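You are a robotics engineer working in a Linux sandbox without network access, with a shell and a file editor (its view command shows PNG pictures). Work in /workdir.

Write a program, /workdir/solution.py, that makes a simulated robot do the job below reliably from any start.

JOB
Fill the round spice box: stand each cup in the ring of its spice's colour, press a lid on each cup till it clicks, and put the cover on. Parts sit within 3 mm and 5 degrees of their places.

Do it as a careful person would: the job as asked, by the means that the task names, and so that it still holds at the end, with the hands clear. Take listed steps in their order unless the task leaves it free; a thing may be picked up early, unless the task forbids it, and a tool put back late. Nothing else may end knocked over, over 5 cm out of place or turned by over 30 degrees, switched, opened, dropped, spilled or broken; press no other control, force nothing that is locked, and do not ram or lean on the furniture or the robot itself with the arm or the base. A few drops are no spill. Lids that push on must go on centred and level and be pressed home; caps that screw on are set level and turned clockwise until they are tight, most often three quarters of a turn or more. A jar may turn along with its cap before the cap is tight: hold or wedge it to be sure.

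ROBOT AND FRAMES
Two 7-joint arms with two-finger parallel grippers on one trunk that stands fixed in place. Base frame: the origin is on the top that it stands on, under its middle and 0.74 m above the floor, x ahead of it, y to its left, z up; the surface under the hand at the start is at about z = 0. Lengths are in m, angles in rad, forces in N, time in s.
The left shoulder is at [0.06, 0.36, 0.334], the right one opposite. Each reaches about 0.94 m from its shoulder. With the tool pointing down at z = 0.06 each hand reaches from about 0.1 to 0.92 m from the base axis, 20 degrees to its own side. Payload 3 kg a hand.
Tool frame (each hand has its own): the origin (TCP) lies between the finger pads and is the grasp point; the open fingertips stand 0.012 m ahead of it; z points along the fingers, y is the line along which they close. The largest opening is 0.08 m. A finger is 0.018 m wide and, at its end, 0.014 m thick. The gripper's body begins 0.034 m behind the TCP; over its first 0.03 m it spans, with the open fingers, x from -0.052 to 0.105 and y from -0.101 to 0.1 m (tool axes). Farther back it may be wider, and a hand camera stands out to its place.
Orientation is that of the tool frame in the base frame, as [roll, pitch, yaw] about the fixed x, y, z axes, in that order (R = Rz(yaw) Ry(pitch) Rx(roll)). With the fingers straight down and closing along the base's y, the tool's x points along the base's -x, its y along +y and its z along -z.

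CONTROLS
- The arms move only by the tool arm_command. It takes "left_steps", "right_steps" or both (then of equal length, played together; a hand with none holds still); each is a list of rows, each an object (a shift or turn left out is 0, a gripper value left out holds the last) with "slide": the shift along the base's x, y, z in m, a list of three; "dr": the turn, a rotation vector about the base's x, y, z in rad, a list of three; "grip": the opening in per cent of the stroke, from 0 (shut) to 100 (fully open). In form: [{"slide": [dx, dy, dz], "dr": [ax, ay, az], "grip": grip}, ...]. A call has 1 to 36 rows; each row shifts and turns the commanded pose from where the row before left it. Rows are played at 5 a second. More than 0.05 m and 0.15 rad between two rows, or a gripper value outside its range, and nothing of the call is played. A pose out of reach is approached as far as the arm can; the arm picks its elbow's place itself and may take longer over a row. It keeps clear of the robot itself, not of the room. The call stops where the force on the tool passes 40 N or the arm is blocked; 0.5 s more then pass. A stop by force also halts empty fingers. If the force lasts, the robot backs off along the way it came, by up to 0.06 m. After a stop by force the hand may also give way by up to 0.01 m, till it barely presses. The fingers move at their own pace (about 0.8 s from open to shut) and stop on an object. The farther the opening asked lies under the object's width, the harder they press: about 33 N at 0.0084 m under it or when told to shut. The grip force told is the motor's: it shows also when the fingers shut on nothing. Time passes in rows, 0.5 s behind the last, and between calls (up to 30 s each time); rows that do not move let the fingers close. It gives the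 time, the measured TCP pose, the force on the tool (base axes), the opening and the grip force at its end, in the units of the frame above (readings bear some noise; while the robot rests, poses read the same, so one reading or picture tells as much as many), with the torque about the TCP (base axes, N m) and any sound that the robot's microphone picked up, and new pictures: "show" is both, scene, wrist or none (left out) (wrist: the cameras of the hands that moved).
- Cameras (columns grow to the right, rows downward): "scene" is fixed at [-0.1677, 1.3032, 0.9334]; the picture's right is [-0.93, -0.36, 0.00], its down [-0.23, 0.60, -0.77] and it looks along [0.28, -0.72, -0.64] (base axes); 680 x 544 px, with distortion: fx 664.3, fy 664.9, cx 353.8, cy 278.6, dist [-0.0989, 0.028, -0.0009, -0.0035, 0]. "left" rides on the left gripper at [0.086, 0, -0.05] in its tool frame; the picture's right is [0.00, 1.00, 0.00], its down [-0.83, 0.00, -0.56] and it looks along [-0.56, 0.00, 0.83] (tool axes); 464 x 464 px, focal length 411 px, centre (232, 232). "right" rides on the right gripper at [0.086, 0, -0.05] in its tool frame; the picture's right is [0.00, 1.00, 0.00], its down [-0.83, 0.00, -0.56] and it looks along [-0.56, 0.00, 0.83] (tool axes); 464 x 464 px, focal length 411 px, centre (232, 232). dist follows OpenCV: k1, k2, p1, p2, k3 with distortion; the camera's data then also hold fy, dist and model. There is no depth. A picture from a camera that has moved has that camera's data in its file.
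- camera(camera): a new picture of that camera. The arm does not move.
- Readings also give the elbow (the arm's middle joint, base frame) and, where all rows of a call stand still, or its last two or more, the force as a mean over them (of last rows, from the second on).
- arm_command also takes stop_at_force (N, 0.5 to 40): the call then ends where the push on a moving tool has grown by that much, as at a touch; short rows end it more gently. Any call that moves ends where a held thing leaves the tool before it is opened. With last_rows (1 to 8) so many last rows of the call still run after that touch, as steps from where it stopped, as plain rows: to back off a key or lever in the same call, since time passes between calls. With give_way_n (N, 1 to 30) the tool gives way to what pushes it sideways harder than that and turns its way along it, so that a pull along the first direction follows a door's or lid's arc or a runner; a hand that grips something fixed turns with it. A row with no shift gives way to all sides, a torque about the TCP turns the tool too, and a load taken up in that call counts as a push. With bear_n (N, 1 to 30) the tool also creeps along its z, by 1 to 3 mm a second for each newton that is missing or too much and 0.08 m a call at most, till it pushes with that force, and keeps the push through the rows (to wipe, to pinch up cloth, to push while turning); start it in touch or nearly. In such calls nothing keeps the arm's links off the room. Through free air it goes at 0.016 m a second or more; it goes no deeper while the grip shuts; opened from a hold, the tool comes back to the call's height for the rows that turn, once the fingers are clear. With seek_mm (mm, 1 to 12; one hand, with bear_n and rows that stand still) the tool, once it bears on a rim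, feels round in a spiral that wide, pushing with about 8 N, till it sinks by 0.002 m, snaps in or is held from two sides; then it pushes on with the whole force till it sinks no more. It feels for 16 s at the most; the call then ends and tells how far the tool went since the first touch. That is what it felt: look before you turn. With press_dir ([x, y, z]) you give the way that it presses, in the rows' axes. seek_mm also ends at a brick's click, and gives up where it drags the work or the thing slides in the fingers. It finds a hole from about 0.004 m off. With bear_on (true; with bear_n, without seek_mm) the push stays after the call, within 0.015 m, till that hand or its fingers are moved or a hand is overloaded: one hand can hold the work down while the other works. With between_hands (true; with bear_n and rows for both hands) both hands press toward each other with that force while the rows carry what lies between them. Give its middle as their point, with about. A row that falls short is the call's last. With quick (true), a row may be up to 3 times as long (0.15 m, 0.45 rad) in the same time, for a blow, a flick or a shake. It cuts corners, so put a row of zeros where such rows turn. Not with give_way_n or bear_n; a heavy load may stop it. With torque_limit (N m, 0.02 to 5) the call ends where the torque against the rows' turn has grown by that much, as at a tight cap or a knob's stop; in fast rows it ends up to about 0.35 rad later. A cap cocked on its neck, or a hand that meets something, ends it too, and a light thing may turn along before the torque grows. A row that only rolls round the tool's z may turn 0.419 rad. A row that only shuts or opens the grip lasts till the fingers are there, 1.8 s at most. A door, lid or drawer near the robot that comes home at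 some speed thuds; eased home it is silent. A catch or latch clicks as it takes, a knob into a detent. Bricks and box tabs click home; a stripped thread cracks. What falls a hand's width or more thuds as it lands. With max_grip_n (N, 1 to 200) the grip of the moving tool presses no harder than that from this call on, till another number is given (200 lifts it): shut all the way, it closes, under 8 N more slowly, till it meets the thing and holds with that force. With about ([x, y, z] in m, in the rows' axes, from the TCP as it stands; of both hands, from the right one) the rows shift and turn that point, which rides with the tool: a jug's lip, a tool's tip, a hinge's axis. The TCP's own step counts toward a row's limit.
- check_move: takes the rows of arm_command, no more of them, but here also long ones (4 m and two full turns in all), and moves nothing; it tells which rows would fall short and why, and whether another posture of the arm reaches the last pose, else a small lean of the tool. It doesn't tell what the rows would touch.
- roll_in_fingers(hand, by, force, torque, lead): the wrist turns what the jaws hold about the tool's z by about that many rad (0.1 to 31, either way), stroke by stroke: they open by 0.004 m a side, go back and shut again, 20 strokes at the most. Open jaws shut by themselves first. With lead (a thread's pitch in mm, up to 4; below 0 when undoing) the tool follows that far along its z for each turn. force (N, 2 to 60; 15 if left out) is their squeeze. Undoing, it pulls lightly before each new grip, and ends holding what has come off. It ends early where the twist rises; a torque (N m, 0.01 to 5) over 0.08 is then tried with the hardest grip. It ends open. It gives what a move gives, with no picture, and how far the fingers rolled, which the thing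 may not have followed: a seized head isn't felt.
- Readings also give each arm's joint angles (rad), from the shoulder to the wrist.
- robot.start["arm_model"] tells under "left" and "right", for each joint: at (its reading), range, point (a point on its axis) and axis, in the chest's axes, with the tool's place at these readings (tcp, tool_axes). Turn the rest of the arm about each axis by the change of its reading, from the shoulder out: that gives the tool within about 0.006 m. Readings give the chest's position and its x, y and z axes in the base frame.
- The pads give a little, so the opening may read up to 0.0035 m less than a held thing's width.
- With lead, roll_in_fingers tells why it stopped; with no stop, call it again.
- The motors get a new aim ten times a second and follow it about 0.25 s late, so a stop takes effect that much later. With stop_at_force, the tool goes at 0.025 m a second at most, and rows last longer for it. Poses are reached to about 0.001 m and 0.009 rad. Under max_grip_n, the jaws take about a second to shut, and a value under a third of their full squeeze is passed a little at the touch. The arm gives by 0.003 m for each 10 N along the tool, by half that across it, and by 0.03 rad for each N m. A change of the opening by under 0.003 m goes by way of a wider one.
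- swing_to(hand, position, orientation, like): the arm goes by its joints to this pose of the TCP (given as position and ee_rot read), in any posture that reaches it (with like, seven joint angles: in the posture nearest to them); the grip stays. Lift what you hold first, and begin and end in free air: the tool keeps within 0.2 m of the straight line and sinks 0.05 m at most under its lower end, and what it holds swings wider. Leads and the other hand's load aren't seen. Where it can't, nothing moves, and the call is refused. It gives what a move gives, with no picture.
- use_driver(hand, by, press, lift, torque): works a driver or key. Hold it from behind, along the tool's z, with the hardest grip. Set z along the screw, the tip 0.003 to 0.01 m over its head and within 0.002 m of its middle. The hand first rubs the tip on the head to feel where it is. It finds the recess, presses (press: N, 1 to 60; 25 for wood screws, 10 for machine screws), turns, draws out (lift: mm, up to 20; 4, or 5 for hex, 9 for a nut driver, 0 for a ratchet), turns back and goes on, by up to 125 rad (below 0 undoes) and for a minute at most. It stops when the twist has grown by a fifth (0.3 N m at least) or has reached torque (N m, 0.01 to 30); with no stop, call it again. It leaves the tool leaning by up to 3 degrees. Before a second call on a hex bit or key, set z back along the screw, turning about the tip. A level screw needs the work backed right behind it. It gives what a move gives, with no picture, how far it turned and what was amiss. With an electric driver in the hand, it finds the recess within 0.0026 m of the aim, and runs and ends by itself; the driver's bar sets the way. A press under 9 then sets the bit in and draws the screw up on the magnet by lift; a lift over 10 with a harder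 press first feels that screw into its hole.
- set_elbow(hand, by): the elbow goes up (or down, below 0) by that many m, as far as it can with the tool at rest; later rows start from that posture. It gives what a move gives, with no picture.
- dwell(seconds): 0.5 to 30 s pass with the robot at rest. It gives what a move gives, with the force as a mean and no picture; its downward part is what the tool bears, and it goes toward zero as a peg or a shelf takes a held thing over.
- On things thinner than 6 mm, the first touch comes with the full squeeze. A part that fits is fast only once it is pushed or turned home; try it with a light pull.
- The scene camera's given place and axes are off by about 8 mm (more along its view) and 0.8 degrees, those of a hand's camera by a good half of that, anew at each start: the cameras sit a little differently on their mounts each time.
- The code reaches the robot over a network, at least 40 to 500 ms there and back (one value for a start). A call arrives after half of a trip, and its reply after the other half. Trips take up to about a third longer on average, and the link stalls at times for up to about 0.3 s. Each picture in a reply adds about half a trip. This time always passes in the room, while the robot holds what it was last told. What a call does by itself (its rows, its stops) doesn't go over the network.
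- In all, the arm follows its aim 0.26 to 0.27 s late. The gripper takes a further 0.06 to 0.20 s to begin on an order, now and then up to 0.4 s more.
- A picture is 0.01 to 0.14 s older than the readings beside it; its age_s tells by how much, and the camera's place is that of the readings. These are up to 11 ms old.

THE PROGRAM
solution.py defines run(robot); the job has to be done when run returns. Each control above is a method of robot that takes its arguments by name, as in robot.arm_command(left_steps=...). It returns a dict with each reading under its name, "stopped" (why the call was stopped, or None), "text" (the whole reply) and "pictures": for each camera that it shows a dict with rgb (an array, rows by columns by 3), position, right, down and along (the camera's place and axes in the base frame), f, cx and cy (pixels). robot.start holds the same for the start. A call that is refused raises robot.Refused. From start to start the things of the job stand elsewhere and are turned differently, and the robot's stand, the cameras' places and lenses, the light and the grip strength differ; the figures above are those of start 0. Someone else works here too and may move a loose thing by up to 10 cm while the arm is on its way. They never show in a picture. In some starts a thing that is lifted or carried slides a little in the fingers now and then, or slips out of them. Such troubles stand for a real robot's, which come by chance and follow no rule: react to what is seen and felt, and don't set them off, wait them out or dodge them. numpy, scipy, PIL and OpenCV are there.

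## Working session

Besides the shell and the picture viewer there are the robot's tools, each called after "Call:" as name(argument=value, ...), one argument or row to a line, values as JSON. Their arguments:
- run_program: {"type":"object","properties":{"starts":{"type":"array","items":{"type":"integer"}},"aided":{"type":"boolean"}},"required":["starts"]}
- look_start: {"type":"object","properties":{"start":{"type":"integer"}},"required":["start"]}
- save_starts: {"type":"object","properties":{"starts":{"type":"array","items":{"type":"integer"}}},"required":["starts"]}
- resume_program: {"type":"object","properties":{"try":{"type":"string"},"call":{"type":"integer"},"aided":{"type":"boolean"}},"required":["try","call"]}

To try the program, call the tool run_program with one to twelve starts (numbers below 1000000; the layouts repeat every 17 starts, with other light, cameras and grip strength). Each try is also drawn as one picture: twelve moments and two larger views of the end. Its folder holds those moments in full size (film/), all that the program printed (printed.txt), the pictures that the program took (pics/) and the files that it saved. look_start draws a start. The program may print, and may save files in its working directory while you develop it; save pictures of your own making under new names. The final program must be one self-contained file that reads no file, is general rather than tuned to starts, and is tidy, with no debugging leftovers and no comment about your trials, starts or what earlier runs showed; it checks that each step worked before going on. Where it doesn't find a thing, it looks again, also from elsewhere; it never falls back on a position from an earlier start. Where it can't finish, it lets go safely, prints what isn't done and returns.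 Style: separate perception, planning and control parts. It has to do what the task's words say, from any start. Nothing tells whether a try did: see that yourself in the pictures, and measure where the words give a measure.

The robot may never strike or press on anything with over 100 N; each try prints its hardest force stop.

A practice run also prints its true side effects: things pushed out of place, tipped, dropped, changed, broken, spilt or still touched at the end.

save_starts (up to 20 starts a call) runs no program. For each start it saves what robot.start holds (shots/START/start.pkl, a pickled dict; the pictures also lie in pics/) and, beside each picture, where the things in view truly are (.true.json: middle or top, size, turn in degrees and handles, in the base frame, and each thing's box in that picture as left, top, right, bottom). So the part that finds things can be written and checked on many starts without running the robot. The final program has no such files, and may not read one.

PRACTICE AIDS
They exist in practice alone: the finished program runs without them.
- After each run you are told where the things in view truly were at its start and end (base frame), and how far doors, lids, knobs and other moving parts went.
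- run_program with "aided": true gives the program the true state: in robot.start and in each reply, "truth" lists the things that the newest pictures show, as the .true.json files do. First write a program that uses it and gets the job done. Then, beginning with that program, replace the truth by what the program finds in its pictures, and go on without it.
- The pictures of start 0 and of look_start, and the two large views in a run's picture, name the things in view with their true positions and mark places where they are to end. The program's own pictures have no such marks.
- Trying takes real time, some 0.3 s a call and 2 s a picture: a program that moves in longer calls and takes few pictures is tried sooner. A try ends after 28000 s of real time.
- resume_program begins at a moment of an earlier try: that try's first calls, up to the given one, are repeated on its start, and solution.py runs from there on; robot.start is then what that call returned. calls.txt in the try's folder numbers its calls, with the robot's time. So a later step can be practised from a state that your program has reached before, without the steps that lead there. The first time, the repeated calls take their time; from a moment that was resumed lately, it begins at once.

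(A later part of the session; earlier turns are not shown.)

Call:
run_program(
  starts=[2,4,6,7,8,9,10,11,12,14,15,16],
  aided=true,
)

```text
start 2: the program ran to its end; ended at 940 s after 530 calls; force stops 0; side effects: none; picture: runs/019_start2/film.png
truly, at the start (base frame, m): round spice box middle [0.367, -0.062, 0.018], turned -86.0 degrees; salt cup middle [0.377, -0.319, 0.02], turned 112.0 degrees; turmeric cup middle [0.304, -0.473, 0.02], turned -118.0 degrees; chilli cup middle [0.253, -0.227, 0.02], turned -108.0 degrees; cardamom cup middle [0.46, -0.224, 0.02], turned 55.0 degrees; pepper cup middle [0.163, -0.163, 0.02], turned 45.0 degrees; coriander cup middle [0.281, -0.343, 0.02], turned 4.0 degrees; cinnamon cup middle [0.474, -0.432, 0.02], turned 141.0 degrees; box cover middle [0.41, 0.195, 0.028], turned 84.0 degrees; cup lid middle [0.355, -0.229, 0.006], turned 24.0 degrees; cup lid middle [0.074, -0.224, 0.006], turned 38.0 degrees; cup lid middle [0.202, 0.061, 0.006], turned 115.0 degrees; cup lid middle [0.198, -0.022, 0.006], turned -145.0 degrees; cup lid middle [0.47, 0.355, 0.006], turned 178.0 degrees; cup lid middle [0.051, 0.148, 0.006], turned 49.0 degrees; cup lid middle [0.148, 0.264, 0.006], turned 161.0 degrees
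truly, at the end (base frame, m): round spice box middle [0.367, -0.062, 0.018], turned -86.0 degrees; salt cup middle [0.368, -0.062, 0.024], turned 132.0 degrees; turmeric cup middle [0.31, -0.033, 0.024], turned -167.0 degrees; chilli cup middle [0.313, -0.097, 0.024], turned -97.0 degrees; cardamom cup middle [0.371, -0.126, 0.024], turned -16.0 degrees; pepper cup middle [0.424, -0.091, 0.024], turned 101.0 degrees; coriander cup middle [0.421, -0.027, 0.024], turned -45.0 degrees; cinnamon cup middle [0.364, 0.002, 0.024], turned -133.0 degrees; box cover middle [0.367, -0.062, 0.054], turned 58.0 degrees; cup lid middle [0.421, -0.027, 0.043], turned 66.0 degrees; cup lid middle [0.371, -0.126, 0.043], turned -40.0 degrees; cup lid middle [0.364, 0.002, 0.043], turned 88.0 degrees; cup lid middle [0.424, -0.091, 0.043], turned -126.0 degrees; cup lid middle [0.368, -0.062, 0.043], turned 121.0 degrees; cup lid middle [0.313, -0.097, 0.043], turned 37.0 degrees; cup lid middle [0.31, -0.033, 0.043], turned -53.0 degrees
Done.
real 1565 cpu 179

start 4: the program ran to its end; ended at 1074 s after 589 calls; force stops 0; side effects: none; picture: runs/019_start4/film.png
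truly, at the start (base frame, m): round spice box middle [0.422, 0.237, 0.018], turned -11.0 degrees; salt cup middle [0.252, -0.182, 0.02], turned 158.0 degrees; turmeric cup middle [0.187, -0.016, 0.02], turned -23.0 degrees; chilli cup middle [0.063, 0.155, 0.02], turned -58.0 degrees; cardamom cup middle [0.234, 0.076, 0.02], turned 113.0 degrees; pepper cup middle [0.105, 0.001, 0.02], turned -170.0 degrees; cinnamon cup middle [0.488, 0.057, 0.02], turned -166.0 degrees; box cover middle [0.358, 0.519, 0.028], turned 86.0 degrees; cup lid middle [0.339, 0.042, 0.006], turned 59.0 degrees; cup lid middle [0.306, -0.101, 0.006], turned -60.0 degrees; cup lid middle [0.18, 0.444, 0.006], turned 96.0 degrees; cup lid middle [0.193, 0.255, 0.006], turned -88.0 degrees; cup lid middle [0.418, 0.696, 0.006], turned 129.0 degrees; leaflet middle [0.667, 0.258, 0.133], turned -90.0 degrees; narrow sleeve middle [0.41, -0.28, 0.036], turned 90.0 degrees; steel post middle [0.33, -0.29, 0.072], turned 90.0 degrees
truly, at the end (base frame, m): round spice box middle [0.422, 0.237, 0.018], turned -11.0 degrees; salt cup middle [0.423, 0.237, 0.024], turned 103.0 degrees; turmeric cup middle [0.381, 0.189, 0.024], turned -11.0 degrees; chilli cup middle [0.443, 0.178, 0.024], turned -2.0 degrees; cardamom cup middle [0.484, 0.225, 0.024], turned 35.0 degrees; pepper cup middle [0.464, 0.286, 0.024], turned -108.0 degrees; coriander cup middle [0.402, 0.298, 0.024], turned 60.0 degrees; cinnamon cup middle [0.36, 0.248, 0.024], turned 161.0 degrees; box cover middle [0.422, 0.237, 0.054], turned 22.0 degrees; cup lid middle [0.423, 0.237, 0.043], turned 72.0 degrees; cup lid middle [0.484, 0.225, 0.043], turned -113.0 degrees; cup lid middle [0.464, 0.286, 0.043], turned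 47.0 degrees; cup lid middle [0.402, 0.298, 0.043], turned -122.0 degrees; cup lid middle [0.381, 0.189, 0.043], turned -4.0 degrees; cup lid middle [0.36, 0.248, 0.043], turned -143.0 degrees; cup lid middle [0.443, 0.178, 0.043], turned 81.0 degrees
truly, parts that move: brown mailer right inner wall turns from 90 (shut) to 0 (open) degrees: 0 at the start, 0 to 0 on the way, 0 at the end
pepper cup: it isn't where it was seen
Done.
real 1752 cpu 202

start 6: the program ran to its end; ended at 1243 s after 561 calls; force stops 0; side effects: none; picture: runs/019_start6/film.png
truly, at the start (base frame, m): round spice box middle [0.335, -0.063, 0.018], turned -85.0 degrees; salt cup middle [0.346, -0.231, 0.02], turned -131.0 degrees; turmeric cup middle [0.506, -0.082, 0.02], turned -71.0 degrees; chilli cup middle [0.106, -0.009, 0.02], turned 76.0 degrees; cardamom cup middle [0.325, -0.352, 0.02], turned -88.0 degrees; pepper cup middle [0.265, -0.255, 0.02], turned 62.0 degrees; coriander cup middle [0.434, -0.248, 0.02], turned 99.0 degrees; cinnamon cup middle [0.475, -0.345, 0.02], turned 153.0 degrees; box cover middle [0.414, 0.179, 0.028], turned 91.0 degrees; cup lid middle [0.482, -0.448, 0.006], turned 170.0 degrees; cup lid middle [0.329, -0.496, 0.006], turned 128.0 degrees; cup lid middle [0.137, 0.105, 0.006], turned 100.0 degrees; cup lid middle [0.244, 0.119, 0.006], turned -51.0 degrees; cup lid middle [0.07, 0.217, 0.006], turned 144.0 degrees; leaflet middle [0.654, -0.098, 0.133], turned -89.0 degrees; narrow sleeve middle [0.41, -0.58, 0.036], turned 90.0 degrees
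truly, at the end (base frame, m): round spice box middle [0.335, -0.063, 0.018], turned -85.0 degrees; salt cup middle [0.336, -0.063, 0.024], turned -115.0 degrees; turmeric cup middle [0.278, -0.036, 0.024], turned 92.0 degrees; chilli cup middle [0.283, -0.1, 0.024], turned 139.0 degrees; cardamom cup middle [0.34, -0.127, 0.024], turned -63.0 degrees; pepper cup middle [0.393, -0.089, 0.024], turned 96.0 degrees; coriander cup middle [0.387, -0.026, 0.024], turned 83.0 degrees; cinnamon cup middle [0.33, 0.001, 0.024], turned -156.0 degrees; box cover middle [0.335, -0.062, 0.054], turned 147.0 degrees; cup lid middle [0.283, -0.1, 0.043], turned -70.0 degrees; cup lid middle [0.336, -0.063, 0.043], turned 54.0 degrees; cup lid middle [0.278, -0.036, 0.043], turned 60.0 degrees; cup lid middle [0.33, 0.001, 0.043], turned -86.0 degrees; cup lid middle [0.34, -0.127, 0.043], turned 133.0 degrees; cup lid middle [0.393, -0.089, 0.043], turned -124.0 degrees; cup lid middle [0.387, -0.026, 0.043], turned 104.0 degrees
truly, parts that move: brown mailer right lid wing turns from 90 (shut) to 0 (open) degrees: 0 at the start, 0 to 0 on the way, 0 at the end
salt cup: it isn't where it was seen
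Done.
real 1914 cpu 272

start 7: the program ran to its end; ended at 1298 s after 680 calls; force stops 0; side effects: none; picture: runs/019_start7/film.png
truly, at the start (base frame, m): round spice box middle [0.323, 0.347, 0.018], turned -91.0 degrees; salt cup middle [0.523, -0.014, 0.02], turned -27.0 degrees; turmeric cup middle [0.18, -0.071, 0.02], turned 13.0 degrees; pepper cup middle [0.387, 0.141, 0.02], turned 111.0 degrees; coriander cup middle [0.448, 0.049, 0.02], turned 173.0 degrees; cinnamon cup middle [0.478, 0.262, 0.02], turned -9.0 degrees; box cover middle [0.4, 0.598, 0.028], turned 90.0 degrees; cup lid middle [0.101, 0.058, 0.006], turned -105.0 degrees; cup lid middle [0.148, 0.475, 0.006], turned -132.0 degrees; cup lid middle [0.134, 0.619, 0.006], turned -113.0 degrees; cup lid middle [0.473, 0.753, 0.006], turned 168.0 degrees; cup lid middle [0.175, 0.72, 0.006], turned 68.0 degrees; cup lid middle [0.36, 0.759, 0.006], turned 119.0 degrees; leaflet middle [0.654, 0.355, 0.133], turned -92.0 degrees
truly, at the end (base frame, m): round spice box middle [0.323, 0.347, 0.018], turned -91.0 degrees; salt cup middle [0.324, 0.348, 0.024], turned -1.0 degrees; turmeric cup middle [0.269, 0.381, 0.024], turned -78.0 degrees; chilli cup middle [0.267, 0.317, 0.024], turned -34.0 degrees; cardamom cup middle [0.322, 0.284, 0.024], turned 46.0 degrees; pepper cup middle [0.378, 0.315, 0.024], turned 140.0 degrees; coriander cup middle [0.379, 0.378, 0.024], turned 163.0 degrees; cinnamon cup middle [0.325, 0.411, 0.024], turned 72.0 degrees; box cover middle [0.323, 0.348, 0.054], turned 43.0 degrees; cup lid middle [0.379, 0.378, 0.043], turned 171.0 degrees; cup lid middle [0.324, 0.348, 0.043], turned 156.0 degrees; cup lid middle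 [0.325, 0.411, 0.043], turned 91.0 degrees; cup lid middle [0.269, 0.381, 0.043], turned 73.0 degrees; cup lid middle [0.322, 0.284, 0.043], turned 47.0 degrees; cup lid middle [0.378, 0.315, 0.043], turned 6.0 degrees; cup lid middle [0.267, 0.317, 0.043], turned 80.0 degrees
cover: things aren't placed as they were
Done.
real 1989 cpu 231

start 8: the program ran to its end; ended at 946 s after 540 calls; force stops 0; side effects: none; picture: runs/019_start8/film.png
truly, at the start (base frame, m): round spice box middle [0.335, -0.06, 0.018], turned -90.0 degrees; salt cup middle [0.249, -0.285, 0.02], turned 42.0 degrees; turmeric cup middle [0.197, -0.419, 0.02], turned -65.0 degrees; chilli cup middle [0.49, -0.183, 0.02], turned 9.0 degrees; cardamom cup middle [0.335, -0.304, 0.02], turned 102.0 degrees; pepper cup middle [0.466, -0.38, 0.02], turned 99.0 degrees; coriander cup middle [0.312, -0.209, 0.02], turned 85.0 degrees; cinnamon cup middle [0.476, -0.257, 0.02], turned 180.0 degrees; box cover middle [0.409, 0.194, 0.028], turned 86.0 degrees; cup lid middle [0.169, -0.23, 0.006], turned -15.0 degrees; cup lid middle [0.315, -0.433, 0.006], turned -49.0 degrees; cup lid middle [0.168, 0.133, 0.006], turned 113.0 degrees; cup lid middle [0.129, -0.085, 0.006], turned -69.0 degrees; cup lid middle [0.249, 0.388, 0.006], turned 11.0 degrees; cup lid middle [0.245, 0.293, 0.006], turned 99.0 degrees; cup lid middle [0.171, 0.27, 0.006], turned 11.0 degrees
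truly, at the end (base frame, m): round spice box middle [0.335, -0.06, 0.018], turned -90.0 degrees; salt cup middle [0.335, -0.059, 0.024], turned 72.0 degrees; turmeric cup middle [0.279, -0.028, 0.024], turned -87.0 degrees; chilli cup middle [0.281, -0.092, 0.024], turned 55.0 degrees; cardamom cup middle [0.335, -0.123, 0.024], turned 103.0 degrees; pepper cup middle [0.391, -0.091, 0.024], turned 153.0 degrees; coriander cup middle [0.39, -0.029, 0.024], turned 48.0 degrees; cinnamon cup middle [0.336, 0.004, 0.024], turned -126.0 degrees; box cover middle [0.335, -0.059, 0.054], turned 71.0 degrees; cup lid middle [0.335, -0.059, 0.043], turned -9.0 degrees; cup lid middle [0.391, -0.091, 0.043], turned 11.0 degrees; cup lid middle [0.335, -0.123, 0.043], turned 33.0 degrees; cup lid middle [0.336, 0.004, 0.043], turned -6.0 degrees; cup lid middle [0.39, -0.029, 0.043], turned 72.0 degrees; cup lid middle [0.281, -0.092, 0.043], turned 131.0 degrees; cup lid middle [0.279, -0.028, 0.043], turned 71.0 degrees
Done.
real 1587 cpu 169

start 9: the program ran to its end; ended at 1252 s after 678 calls; force stops 0; side effects: none; picture: runs/019_start9/film.png
truly, at the start (base frame, m): round spice box middle [0.323, 0.35, 0.018], turned -83.0 degrees; salt cup middle [0.211, -0.013, 0.02], turned -165.0 degrees; turmeric cup middle [0.377, 0.034, 0.02], turned 149.0 degrees; chilli cup middle [0.371, 0.173, 0.02], turned 176.0 degrees; cardamom cup middle [0.274, 0.069, 0.02], turned 73.0 degrees; pepper cup middle [0.044, 0.176, 0.02], turned 148.0 degrees; coriander cup middle [0.484, 0.439, 0.02], turned 175.0 degrees; cinnamon cup middle [0.492, 0.14, 0.02], turned -70.0 degrees; box cover middle [0.419, 0.597, 0.028], turned 91.0 degrees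; cup lid middle [0.475, -0.006, 0.006], turned -78.0 degrees; cup lid middle [0.247, 0.186, 0.006], turned -6.0 degrees; cup lid middle [0.257, 0.571, 0.006], turned 13.0 degrees; cup lid middle [0.132, 0.208, 0.006], turned -81.0 degrees; narrow sleeve middle [0.41, -0.18, 0.036], turned 90.0 degrees; steel post middle [0.33, -0.19, 0.072], turned 90.0 degrees; steel post middle [0.33, -0.25, 0.072], turned 90.0 degrees
truly, at the end (base frame, m): round spice box middle [0.323, 0.35, 0.018], turned -83.0 degrees; salt cup middle [0.323, 0.351, 0.024], turned 136.0 degrees; turmeric cup middle [0.265, 0.375, 0.024], turned 169.0 degrees; chilli cup middle [0.271, 0.312, 0.024], turned -111.0 degrees; cardamom cup middle [0.33, 0.287, 0.024], turned 43.0 degrees; pepper cup middle [0.382, 0.326, 0.024], turned -152.0 degrees; coriander cup middle [0.375, 0.388, 0.024], turned 70.0 degrees; cinnamon cup middle [0.315, 0.414, 0.024], turned -3.0 degrees; box cover middle [0.323, 0.351, 0.054], turned 46.0 degrees; cup lid middle [0.265, 0.375, 0.043], turned 49.0 degrees; cup lid middle [0.323, 0.351, 0.043], turned -78.0 degrees; cup lid middle [0.33, 0.287, 0.043], turned -49.0 degrees; cup lid middle [0.271, 0.312, 0.043], turned -113.0 degrees; cup lid middle [0.375, 0.388, 0.043], turned 74.0 degrees; cup lid middle [0.382, 0.326, 0.043], turned -26.0 degrees; cup lid middle [0.315, 0.414, 0.043], turned 6.0 degrees
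truly, parts that move: brown mailer right inner wall turns from 90 (shut) to 0 (open) degrees: 0 at the start, 0 to 0 on the way, 0 at the end
salt cup: it has left the fingers
turmeric cup: it isn't where it was seen
cover: it didn't go home
Done.
real 1902 cpu 213

start 10: the program ran to its end; ended at 839 s after 464 calls; force stops 0; side effects: none; picture: runs/019_start10/film.png
truly, at the start (base frame, m): round spice box middle [0.335, 0.04, 0.018], turned -90.0 degrees; salt cup middle [0.093, -0.143, 0.02], turned -38.0 degrees; turmeric cup middle [0.495, -0.067, 0.02], turned -49.0 degrees; chilli cup middle [0.4, -0.184, 0.02], turned -127.0 degrees; pepper cup middle [0.183, -0.121, 0.02], turned -81.0 degrees; coriander cup middle [0.208, -0.207, 0.02], turned 116.0 degrees; cinnamon cup middle [0.171, -0.018, 0.02], turned 106.0 degrees; box cover middle [0.406, 0.312, 0.028], turned 88.0 degrees; cup lid middle [0.497, 0.053, 0.006], turned 130.0 degrees; cup lid middle [0.545, -0.225, 0.006], turned 179.0 degrees; cup lid middle [0.095, 0.236, 0.006], turned 47.0 degrees; cup lid middle [0.149, 0.1, 0.006], turned -113.0 degrees; cup lid middle [0.21, 0.381, 0.006], turned -9.0 degrees; cup lid middle [0.163, 0.475, 0.006], turned -76.0 degrees; cup lid middle [0.187, 0.204, 0.006], turned 15.0 degrees; leaflet middle [0.657, 0.062, 0.133], turned -92.0 degrees
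truly, at the end (base frame, m): round spice box middle [0.338, 0.04, 0.018], turned -91.0 degrees; salt cup middle [0.338, 0.039, 0.024], turned -17.0 degrees; turmeric cup middle [0.283, 0.073, 0.024], turned -67.0 degrees; chilli cup middle [0.282, 0.008, 0.024], turned -53.0 degrees; pepper cup middle [0.393, 0.008, 0.024], turned -37.0 degrees; coriander cup middle [0.394, 0.07, 0.024], turned 136.0 degrees; cinnamon cup middle [0.338, 0.103, 0.024], turned 142.0 degrees; box cover middle [0.406, 0.312, 0.028], turned 88.0 degrees; cup lid middle [0.497, 0.053, 0.006], turned 130.0 degrees; cup lid middle [0.095, 0.236, 0.006], turned 47.0 degrees; cup lid middle [0.149, 0.1, 0.006], turned -113.0 degrees; cup lid middle [0.21, 0.381, 0.006], turned -9.0 degrees; cup lid middle [0.163, 0.475, 0.006], turned -76.0 degrees; cup lid middle [0.187, 0.204, 0.006], turned 15.0 degrees
cardamom cup: it has left the fingers
coriander cup: it didn't go home
coriander cup: the box or the hold isn't as planned
coriander cup: there is no way on with it
coriander cup: there is no way on with it
coriander cup: there is no way on with it
coriander cup: there is no way on with it
coriander cup: there is no way on with it
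putting it aside: there is no way on with it
putting it aside: there is no way on with it
putting it aside: there is no way on with it
coriander cup: none is found within reach
coriander cup: none is found within reach
Not fitted: the coriander cup, the salt lid, the turmeric lid, the chilli lid, the cardamom lid, the pepper lid, the coriander lid, the cinnamon lid, the cover.
real 1554 cpu 257

start 11: the program ran to its end; ended at 1066 s after 622 calls; force stops 0; side effects: none; picture: runs/019_start11/film.png
truly, at the start (base frame, m): round spice box middle [0.336, 0.128, 0.018], turned -90.0 degrees; salt cup middle [0.294, -0.112, 0.02], turned -175.0 degrees; turmeric cup middle [0.179, -0.243, 0.02], turned -169.0 degrees; chilli cup middle [0.246, -0.046, 0.02], turned -89.0 degrees; cardamom cup middle [0.421, -0.031, 0.02], turned -86.0 degrees; pepper cup middle [0.308, -0.207, 0.02], turned -14.0 degrees; coriander cup middle [0.405, -0.104, 0.02], turned 87.0 degrees; cinnamon cup middle [0.554, -0.173, 0.02], turned 146.0 degrees; box cover middle [0.398, 0.371, 0.028], turned 94.0 degrees; cup lid middle [0.171, -0.106, 0.006], turned -92.0 degrees; cup lid middle [0.466, -0.208, 0.006], turned -95.0 degrees; cup lid middle [0.138, 0.217, 0.006], turned -69.0 degrees; cup lid middle [0.18, 0.13, 0.006], turned -21.0 degrees; cup lid middle [0.199, 0.408, 0.006], turned 110.0 degrees; cup lid middle [0.192, 0.3, 0.006], turned 159.0 degrees; cup lid middle [0.246, 0.57, 0.006], turned -76.0 degrees
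truly, at the end (base frame, m): round spice box middle [0.336, 0.128, 0.018], turned -90.0 degrees; salt cup middle [0.336, 0.128, 0.024], turned -167.0 degrees; turmeric cup middle [0.281, 0.161, 0.024], turned 64.0 degrees; chilli cup middle [0.281, 0.096, 0.024], turned -104.0 degrees; cardamom cup middle [0.336, 0.064, 0.024], turned -56.0 degrees; pepper cup middle [0.392, 0.096, 0.024], turned 61.0 degrees; coriander cup middle [0.391, 0.159, 0.024], turned 162.0 degrees; cinnamon cup middle [0.337, 0.192, 0.024], turned -143.0 degrees; box cover middle [0.339, 0.129, 0.057], turned 153.0 degrees; cup lid middle [0.392, 0.096, 0.043], turned -40.0 degrees; cup lid middle [0.336, 0.128, 0.043], turned -36.0 degrees; cup lid middle [0.391, 0.159, 0.043], turned -99.0 degrees; cup lid middle [0.336, 0.064, 0.043], turned -36.0 degrees; cup lid middle [0.281, 0.096, 0.043], turned 178.0 degrees; cup lid middle [0.281, 0.161, 0.043], turned 152.0 degrees; cup lid middle [0.337, 0.192, 0.043], turned 109.0 degrees
cinnamon cup: it has left the fingers
lid: it has left the fingers
cover: things aren't placed as they were
Done.
real 1728 cpu 201

start 12: the program ran to its end; ended at 1106 s after 587 calls; force stops 0; side effects: none; picture: runs/019_start12/film.png
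truly, at the start (base frame, m): round spice box middle [0.342, 0.152, 0.018], turned -91.0 degrees; salt cup middle [0.403, -0.282, 0.02], turned 130.0 degrees; turmeric cup middle [0.12, -0.088, 0.02], turned -134.0 degrees; chilli cup middle [0.138, 0.033, 0.02], turned 104.0 degrees; cardamom cup middle [0.123, -0.173, 0.02], turned 47.0 degrees; pepper cup middle [0.353, -0.16, 0.02], turned -108.0 degrees; coriander cup middle [0.303, -0.019, 0.02], turned 141.0 degrees; cinnamon cup middle [0.392, -0.06, 0.02], turned -94.0 degrees; box cover middle [0.402, 0.425, 0.028], turned 91.0 degrees; cup lid middle [0.477, -0.15, 0.006], turned -62.0 degrees; cup lid middle [0.265, -0.213, 0.006], turned 23.0 degrees; cup lid middle [0.056, 0.169, 0.006], turned 21.0 degrees; cup lid middle [0.141, 0.135, 0.006], turned -161.0 degrees; cup lid middle [0.145, 0.46, 0.006], turned 65.0 degrees; cup lid middle [0.356, 0.605, 0.006], turned 64.0 degrees; leaflet middle [0.628, 0.034, 0.133], turned -90.0 degrees
truly, at the end (base frame, m): round spice box middle [0.342, 0.152, 0.018], turned -91.0 degrees; salt cup middle [0.342, 0.153, 0.024], turned 174.0 degrees; turmeric cup middle [0.288, 0.185, 0.024], turned -105.0 degrees; chilli cup middle [0.286, 0.123, 0.024], turned 80.0 degrees; cardamom cup middle [0.34, 0.089, 0.024], turned -150.0 degrees; pepper cup middle [0.396, 0.119, 0.024], turned -65.0 degrees; coriander cup middle [0.399, 0.183, 0.024], turned 115.0 degrees; cinnamon cup middle [0.344, 0.215, 0.024], turned -42.0 degrees; box cover middle [0.343, 0.153, 0.054], turned 75.0 degrees; cup lid middle [0.34, 0.089, 0.043], turned -94.0 degrees; cup lid middle [0.342, 0.153, 0.043], turned 105.0 degrees; cup lid middle [0.288, 0.185, 0.043], turned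 -9.0 degrees; cup lid middle [0.286, 0.123, 0.043], turned -155.0 degrees; cup lid middle [0.399, 0.183, 0.043], turned -178.0 degrees; cup lid middle [0.396, 0.119, 0.043], turned -80.0 degrees; cup lid middle [0.344, 0.215, 0.043], turned -95.0 degrees
truly, parts that move: brown mailer right inner wall turns from 90 (shut) to 0 (open) degrees: 0 at the start, 0 to 0 on the way, 0 at the end
coriander cup: it isn't where it was seen
cover: it didn't go home
Done.
real 1715 cpu 195

start 14: the program ran to its end; ended at 1281 s after 646 calls; force stops 0; side effects: none; picture: runs/019_start14/film.png
truly, at the start (base frame, m): round spice box middle [0.359, 0.253, 0.018], turned -96.0 degrees; salt cup middle [0.175, -0.122, 0.02], turned -115.0 degrees; turmeric cup middle [0.18, -0.206, 0.02], turned 5.0 degrees; chilli cup middle [0.164, 0.086, 0.02], turned 25.0 degrees; cardamom cup middle [0.534, -0.046, 0.02], turned 93.0 degrees; pepper cup middle [0.098, 0.172, 0.02], turned -79.0 degrees; coriander cup middle [0.278, -0.143, 0.02], turned -48.0 degrees; cinnamon cup middle [0.507, 0.033, 0.02], turned -70.0 degrees; box cover middle [0.422, 0.509, 0.028], turned 86.0 degrees; cup lid middle [0.383, 0.031, 0.006], turned -11.0 degrees; cup lid middle [0.407, -0.11, 0.006], turned 169.0 degrees; cup lid middle [0.244, 0.467, 0.006], turned 119.0 degrees; cup lid middle [0.166, 0.272, 0.006], turned -2.0 degrees; cup lid middle [0.256, 0.675, 0.006], turned -36.0 degrees; cup lid middle [0.402, 0.677, 0.006], turned 134.0 degrees; leaflet middle [0.66, 0.301, 0.133], turned -92.0 degrees
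truly, at the end (base frame, m): round spice box middle [0.359, 0.253, 0.018], turned -96.0 degrees; salt cup middle [0.358, 0.253, 0.024], turned -166.0 degrees; turmeric cup middle [0.307, 0.29, 0.024], turned 89.0 degrees; chilli cup middle [0.3, 0.229, 0.024], turned 80.0 degrees; cardamom cup middle [0.351, 0.19, 0.024], turned 155.0 degrees; pepper cup middle [0.409, 0.216, 0.024], turned 161.0 degrees; coriander cup middle [0.418, 0.278, 0.024], turned -59.0 degrees; cinnamon cup middle [0.366, 0.317, 0.024], turned -31.0 degrees; box cover middle [0.358, 0.254, 0.054], turned 35.0 degrees; cup lid middle [0.358, 0.253, 0.043], turned 8.0 degrees; cup lid middle [0.307, 0.29, 0.043], turned -85.0 degrees; cup lid middle [0.351, 0.19, 0.043], turned 32.0 degrees; cup lid middle [0.3, 0.229, 0.043], turned -97.0 degrees; cup lid middle [0.418, 0.278, 0.043], turned -140.0 degrees; cup lid middle [0.366, 0.317, 0.043], turned 160.0 degrees; cup lid middle [0.409, 0.216, 0.043], turned 81.0 degrees
truly, parts that move: brown mailer right inner wall turns from 90 (shut) to 0 (open) degrees: 0 at the start, 0 to 0 on the way, 0 at the end
cover: things aren't placed as they were
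Done.
real 1985 cpu 226

start 15: the program ran to its end; ended at 1036 s after 602 calls; force stops 0; side effects: none; picture: runs/019_start15/film.png
truly, at the start (base frame, m): round spice box middle [0.327, -0.049, 0.018], turned -89.0 degrees; salt cup middle [0.397, -0.276, 0.02], turned -148.0 degrees; turmeric cup middle [0.302, -0.261, 0.02], turned 97.0 degrees; chilli cup middle [0.162, -0.138, 0.02], turned -9.0 degrees; cardamom cup middle [0.255, -0.372, 0.02], turned 8.0 degrees; pepper cup middle [0.488, -0.489, 0.02], turned 125.0 degrees; coriander cup middle [0.108, -0.05, 0.02], turned -149.0 degrees; cinnamon cup middle [0.531, -0.327, 0.02], turned 71.0 degrees; box cover middle [0.404, 0.224, 0.028], turned 88.0 degrees; cup lid middle [0.41, -0.364, 0.006], turned -42.0 degrees; cup lid middle [0.381, -0.464, 0.006], turned 76.0 degrees; cup lid middle [0.042, 0.237, 0.006], turned -146.0 degrees; cup lid middle [0.186, -0.22, 0.006], turned -19.0 degrees; cup lid middle [0.162, 0.25, 0.006], turned 65.0 degrees; cup lid middle [0.154, 0.144, 0.006], turned -46.0 degrees; cup lid middle [0.243, 0.299, 0.006], turned 72.0 degrees
truly, at the end (base frame, m): round spice box middle [0.327, -0.049, 0.018], turned -89.0 degrees; salt cup middle [0.326, -0.049, 0.024], turned -136.0 degrees; turmeric cup middle [0.272, -0.018, 0.024], turned 68.0 degrees; chilli cup middle [0.273, -0.081, 0.024], turned 59.0 degrees; cardamom cup middle [0.328, -0.114, 0.024], turned 80.0 degrees; pepper cup middle [0.383, -0.08, 0.024], turned -166.0 degrees; coriander cup middle [0.381, -0.016, 0.024], turned -88.0 degrees; cinnamon cup middle [0.326, 0.014, 0.024], turned 135.0 degrees; box cover middle [0.327, -0.049, 0.054], turned 96.0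 degrees; cup lid middle [0.326, -0.049, 0.043], turned -19.0 degrees; cup lid middle [0.272, -0.018, 0.043], turned 67.0 degrees; cup lid middle [0.381, -0.016, 0.043], turned -160.0 degrees; cup lid middle [0.326, 0.014, 0.043], turned 53.0 degrees; cup lid middle [0.328, -0.114, 0.043], turned 36.0 degrees; cup lid middle [0.383, -0.08, 0.043], turned -90.0 degrees; cup lid middle [0.273, -0.081, 0.043], turned 162.0 degrees
turmeric cup: it has left the fingers
cover: it has left the fingers
Done.
real 1608 cpu 184

start 16: the program ran to its end; ended at 923 s after 525 calls; force stops 0; side effects: none; picture: runs/019_start16/film.png
truly, at the start (base frame, m): round spice box middle [0.323, 0.035, 0.018], turned -85.0 degrees; salt cup middle [0.5, -0.204, 0.02], turned 89.0 degrees; turmeric cup middle [0.426, -0.249, 0.02], turned -76.0 degrees; chilli cup middle [0.163, -0.147, 0.02], turned 93.0 degrees; cardamom cup middle [0.265, -0.304, 0.02], turned -153.0 degrees; pepper cup middle [0.337, -0.189, 0.02], turned 110.0 degrees; coriander cup middle [0.559, -0.346, 0.02], turned -149.0 degrees; cinnamon cup middle [0.513, 0.026, 0.02], turned -143.0 degrees; box cover middle [0.372, 0.302, 0.028], turned 97.0 degrees; cup lid middle [0.424, -0.164, 0.006], turned 122.0 degrees; cup lid middle [0.443, -0.361, 0.006], turned -40.0 degrees; cup lid middle [0.199, 0.45, 0.006], turned -44.0 degrees; cup lid middle [0.197, 0.284, 0.006], turned 91.0 degrees; cup lid middle [0.298, 0.489, 0.006], turned -11.0 degrees; leaflet middle [0.666, 0.002, 0.133], turned -90.0 degrees; narrow sleeve middle [0.41, -0.48, 0.036], turned 90.0 degrees
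truly, at the end (base frame, m): box cover middle [0.324, 0.034, 0.054], turned 80.0 degrees; cup lid middle [0.272, -0.001, 0.043], turned -74.0 degrees
lid: it isn't where it was seen
Done.
real 1560 cpu 186
```

```bash
cd /workdir; for s in 9 10 11 15; do echo "== $s"; grep -n -B3 -A2 -E "left the fingers" runs/019_start$s/notes.txt | cut -c1-200 | grep -v '^--' | grep -v "place fix"; done; grep -h -E "REFUS|HEARD" runs/019*/notes.txt | cut -c1-600 | head; echo; for s in 9 11 12; do echo "== $s"; grep -A40 "take  cover" runs/019_start$s/notes.txt | grep -E "held|seat|entry|pushed|^cover" | cut -c1-150; done
```

```text
== 9
8-   208.6 #104 p26 at grasp [-0.06  0.04  0.59]
9-   212.6 #106 p26 STOPPED arm_command stopped in row 7 (right hand): the held thing left the tool; the commanded pose is now the measured one
10:salt cup: it has left the fingers
11-   218.4 #110 p27 looked cardamom cup(0.274,0.069 t3.2) salt cup(0.211,0.004 t0.9)
12-   218.4 #110 p27 take salt cup(0.211,0.004 t0.9) [right lean -0.15 yaw 3.40 at [0.211, 0.004, 0.0] c0.1 m0.39] [right lean -0.15 yaw 8.63 at [0.323, 0.35, 0.004] c0.3 m0.65]
== 10
41-   344.4 #182 p41 at grasp [-0.16 -0.28 -0.1 ]
42-   350.9 #185 p41 STOPPED swing_to stopped (left hand): the held thing left the tool; the commanded pose is now the measured one
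43:cardamom cup: it has left the fingers
44-   367.5 #194 p42 looked
45-   367.5 #194 p42 take cardamom cup(0.406,-0.260 t0.8) [right lean 0.15 yaw 0.13 at [0.406, -0.26, 0.0] c0.2 m0.32] [right lean 0.15 yaw 8.12 at [0.335, -0.023, 0.004] c0.5 m0.52]
== 11
80-   527.0 #294 p60 at grasp [-0.39  0.48 -0.8 ]
81-   531.2 #296 p60 STOPPED arm_command stopped in row 7 (right hand): the held thing left the tool; the commanded pose is now the measured one
82:cinnamon cup: it has left the fingers
83-   537.6 #301 p61 looked  lid(0.466,-0.208 t4.8) cinnamon cup(0.552,-0.175 t0.8)
84-   537.6 #301 p61 take cinnamon cup(0.552,-0.175 t0.8) [right lean 0.00 yaw 0.26 at [0.552, -0.175, 0.0] c0.2 m0.76] [right lean 0.00 yaw 7.85 at [0.337, 0.191, 0.004] c0.8 m1.06]
173-   912.6 #537 p103 at grasp [ 0.58 -0.59  0.5 ]
174-   922.9 #544 p104 held [-4.34  0.11  3.27] 0.051 0.7
175-   928.6 #545 p104 STOPPED arm_command stopped in row 4 (left hand): the held thing left the tool; the commanded pose is now the measured one
176:lid: it has left the fingers
177-   946.2 #554 p105 looked  lid(0.433,-0.064 t1.0)
178-   946.2 #554 p105 take  lid(0.433,-0.064 t1.0) [right lean 0.00 yaw 2.62 at [0.433, -0.064, 0.0] c0.1 m0.61] [right lean 0.00 yaw 2.62 at [0.336, 0.191, 0.037] c1.2 m1.09]
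== 15
30-   286.6 #154 p36 at grasp [ 0.02  0.15 -0.6 ]
31-   290.6 #156 p36 STOPPED arm_command stopped in row 7 (left hand): the held thing left the tool; the commanded pose is now the measured one
32:turmeric cup: it has left the fingers
33-   305.7 #164 p37 looked cardamom cup(0.255,-0.372 t3.8)  lid(0.186,-0.219 t3.8) turmeric cup(0.307,-0.270 t0.9)
34-   305.7 #164 p37 take turmeric cup(0.307,-0.270 t0.9) [left lean 0.00 yaw 3.40 at [0.307, -0.27, 0.0] c0.1 m0.92] [left lean 0.00 yaw 2.90 at [0.271, -0.018, 0.004] c0.3 m0.45]
182-   967.2 #564 p108 at grasp [0.69 0.5  0.7 ]
183-   971.1 #566 p108 STOPPED arm_command stopped in row 7 (right hand): the held thing left the tool; the commanded pose is now the measured one
184:cover: it has left the fingers
185-   985.3 #574 p109 looked  cover(0.400,0.225 t0.6)
186-   985.3 #574 p109 take  cover(0.400,0.225 t0.6) [left lean 0.30 yaw 5.63 at [0.4, 0.225, 0.0] c0.4 m0.42] [left lean 0.30 yaw 5.77 at [0.326, -0.049, 0.026] c0.8 m0.81]
   769.2 #421 p86 REFUSED swing_to it found no way there; nothing moved {'hand': 'left', 'position': [0.3131295119312302, 0.6868287639197669, 0.08920000000000003], 'like': [-0.9915557233809866, 0.14352053893216477, 0.07284157756643195, 2.6796854705663122, -0.03320430408267283, 0.31892616833929077, -1.8042272727272728], 'orientation': [-3.1415926535897922, 4.440892098500626e-16, 2.2252947962927703]} [-1.449, -0.555, 0.0, 2.293, 0.0, 1.389, -1.452] [-1.449, -0.553, 0.0, 2.293, 0.002, 1.388, -1.454]

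== 9
  1159.8 #631 p116 held [-1.21 -0.48 -1.65] 0.025 0.67
  1207.3 #657 p120 held [ 1.24 -0.17 -2.04] -0.009 0.61
  1207.3 #657 p120 seat fix(0.3228,0.3516 s0.71 v1.00) [0.27 0.46 0.  ]
  1212.8 #658 p120 entry [ 0.15 -0.1  12.93]
  1215.5 #659 p120 pushed [ 0.47 -0.57  3.73] False [0.1, -0.7, -2.3] True
  1216.7 #660 p120 pushed [ 0.65 -0.4   3.73] False [0.2, 0.1, -2.2] True
  1218.0 #661 p120 pushed [ 0.65 -0.4   3.73] False [-0.3, -0.4, -2.8] True
  1219.5 #662 p120 pushed [ 0.63 -0.44  3.73] False [0.3, -3.6, -1.2] True
cover: it didn't go home
  1225.5 #666 p121 held [1.   0.51 0.02] -0.009 0.73
  1225.5 #666 p121 seat fix(0.3230,0.3512 s0.72 v1.00) [0.27 0.45 0.  ]
  1234.3 #670 p121 entry [-0.52 -0.33 12.55]
  1236.8 #671 p121 pushed [-0.09 -0.79  3.45] False [1.3, -0.9, -2.8] True
  1243.0 #675 p122 seated fix(0.3220,0.3511 s0.64 v0.64) [-0.77  0.38  0.  ] 0
== 11
cover: things aren't placed as they were
  1026.8 #603 p115 held [-3.13 -0.46  1.01] 0.053 0.41
  1026.8 #603 p115 seat fix(0.3355,0.1272 s0.77 v1.00) [-0.45 -0.54  0.  ]
  1037.8 #607 p115 entry [ 0.46 -0.11 13.63]
  1040.2 #608 p115 pushed [1.69 0.52 3.11] False [-1.4, 0.3, -2.3] True
  1045.9 #612 p116 seated fix(0.3362,0.1276 s0.33 v0.64) [ 0.29 -0.19  0.  ] 0
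  1060.2 #620 p117 seated fix(0.3336,0.1276 s0.44 v0.18) [-2.35 -0.16  0.  ] 0
== 12
  1055.0 #567 p112 held [ 1.88 -0.06 -2.85] -0.001 0.48
  1055.0 #567 p112 seat fix(0.3428,0.1535 s0.68 v1.00) [0.28 0.56 0.  ]
  1066.8 #568 p112 entry [ 0.45  0.35 12.67]
  1069.3 #569 p112 pushed [0.05 0.15 4.87] False [0.5, -0.4, -2.3] True
  1070.7 #570 p112 pushed [-0.02  0.01  4.77] False [-0.4, -0.7, -2.0] True
  1072.0 #571 p112 pushed [ 0.07 -0.14  4.57] False [-0.6, -1.5, -3.2] True
  1073.7 #572 p112 pushed [-0.13 -0.04  4.47] False [0.0, 0.9, -3.0] True
cover: it didn't go home
  1079.8 #576 p113 held [-0.3   0.28  0.82] 0.002 0.6
  1079.8 #576 p113 seat fix(0.3426,0.1535 s0.64 v1.00) [0.18 0.55 0.  ]
  1086.7 #578 p113 entry [ 0.24 -0.12 12.57]
  1089.4 #579 p113 pushed [ 0.34 -0.22  3.77] False [-0.3, -0.1, -1.6] True
  1091.0 #580 p113 pushed [-0.45 -0.78  1.57] False [-1.6, -3.0, -0.9] True
  1097.3 #584 p114 seated fix(0.3434,0.1538 s0.67 v0.63) [0.96 0.87 0.  ] 0
```

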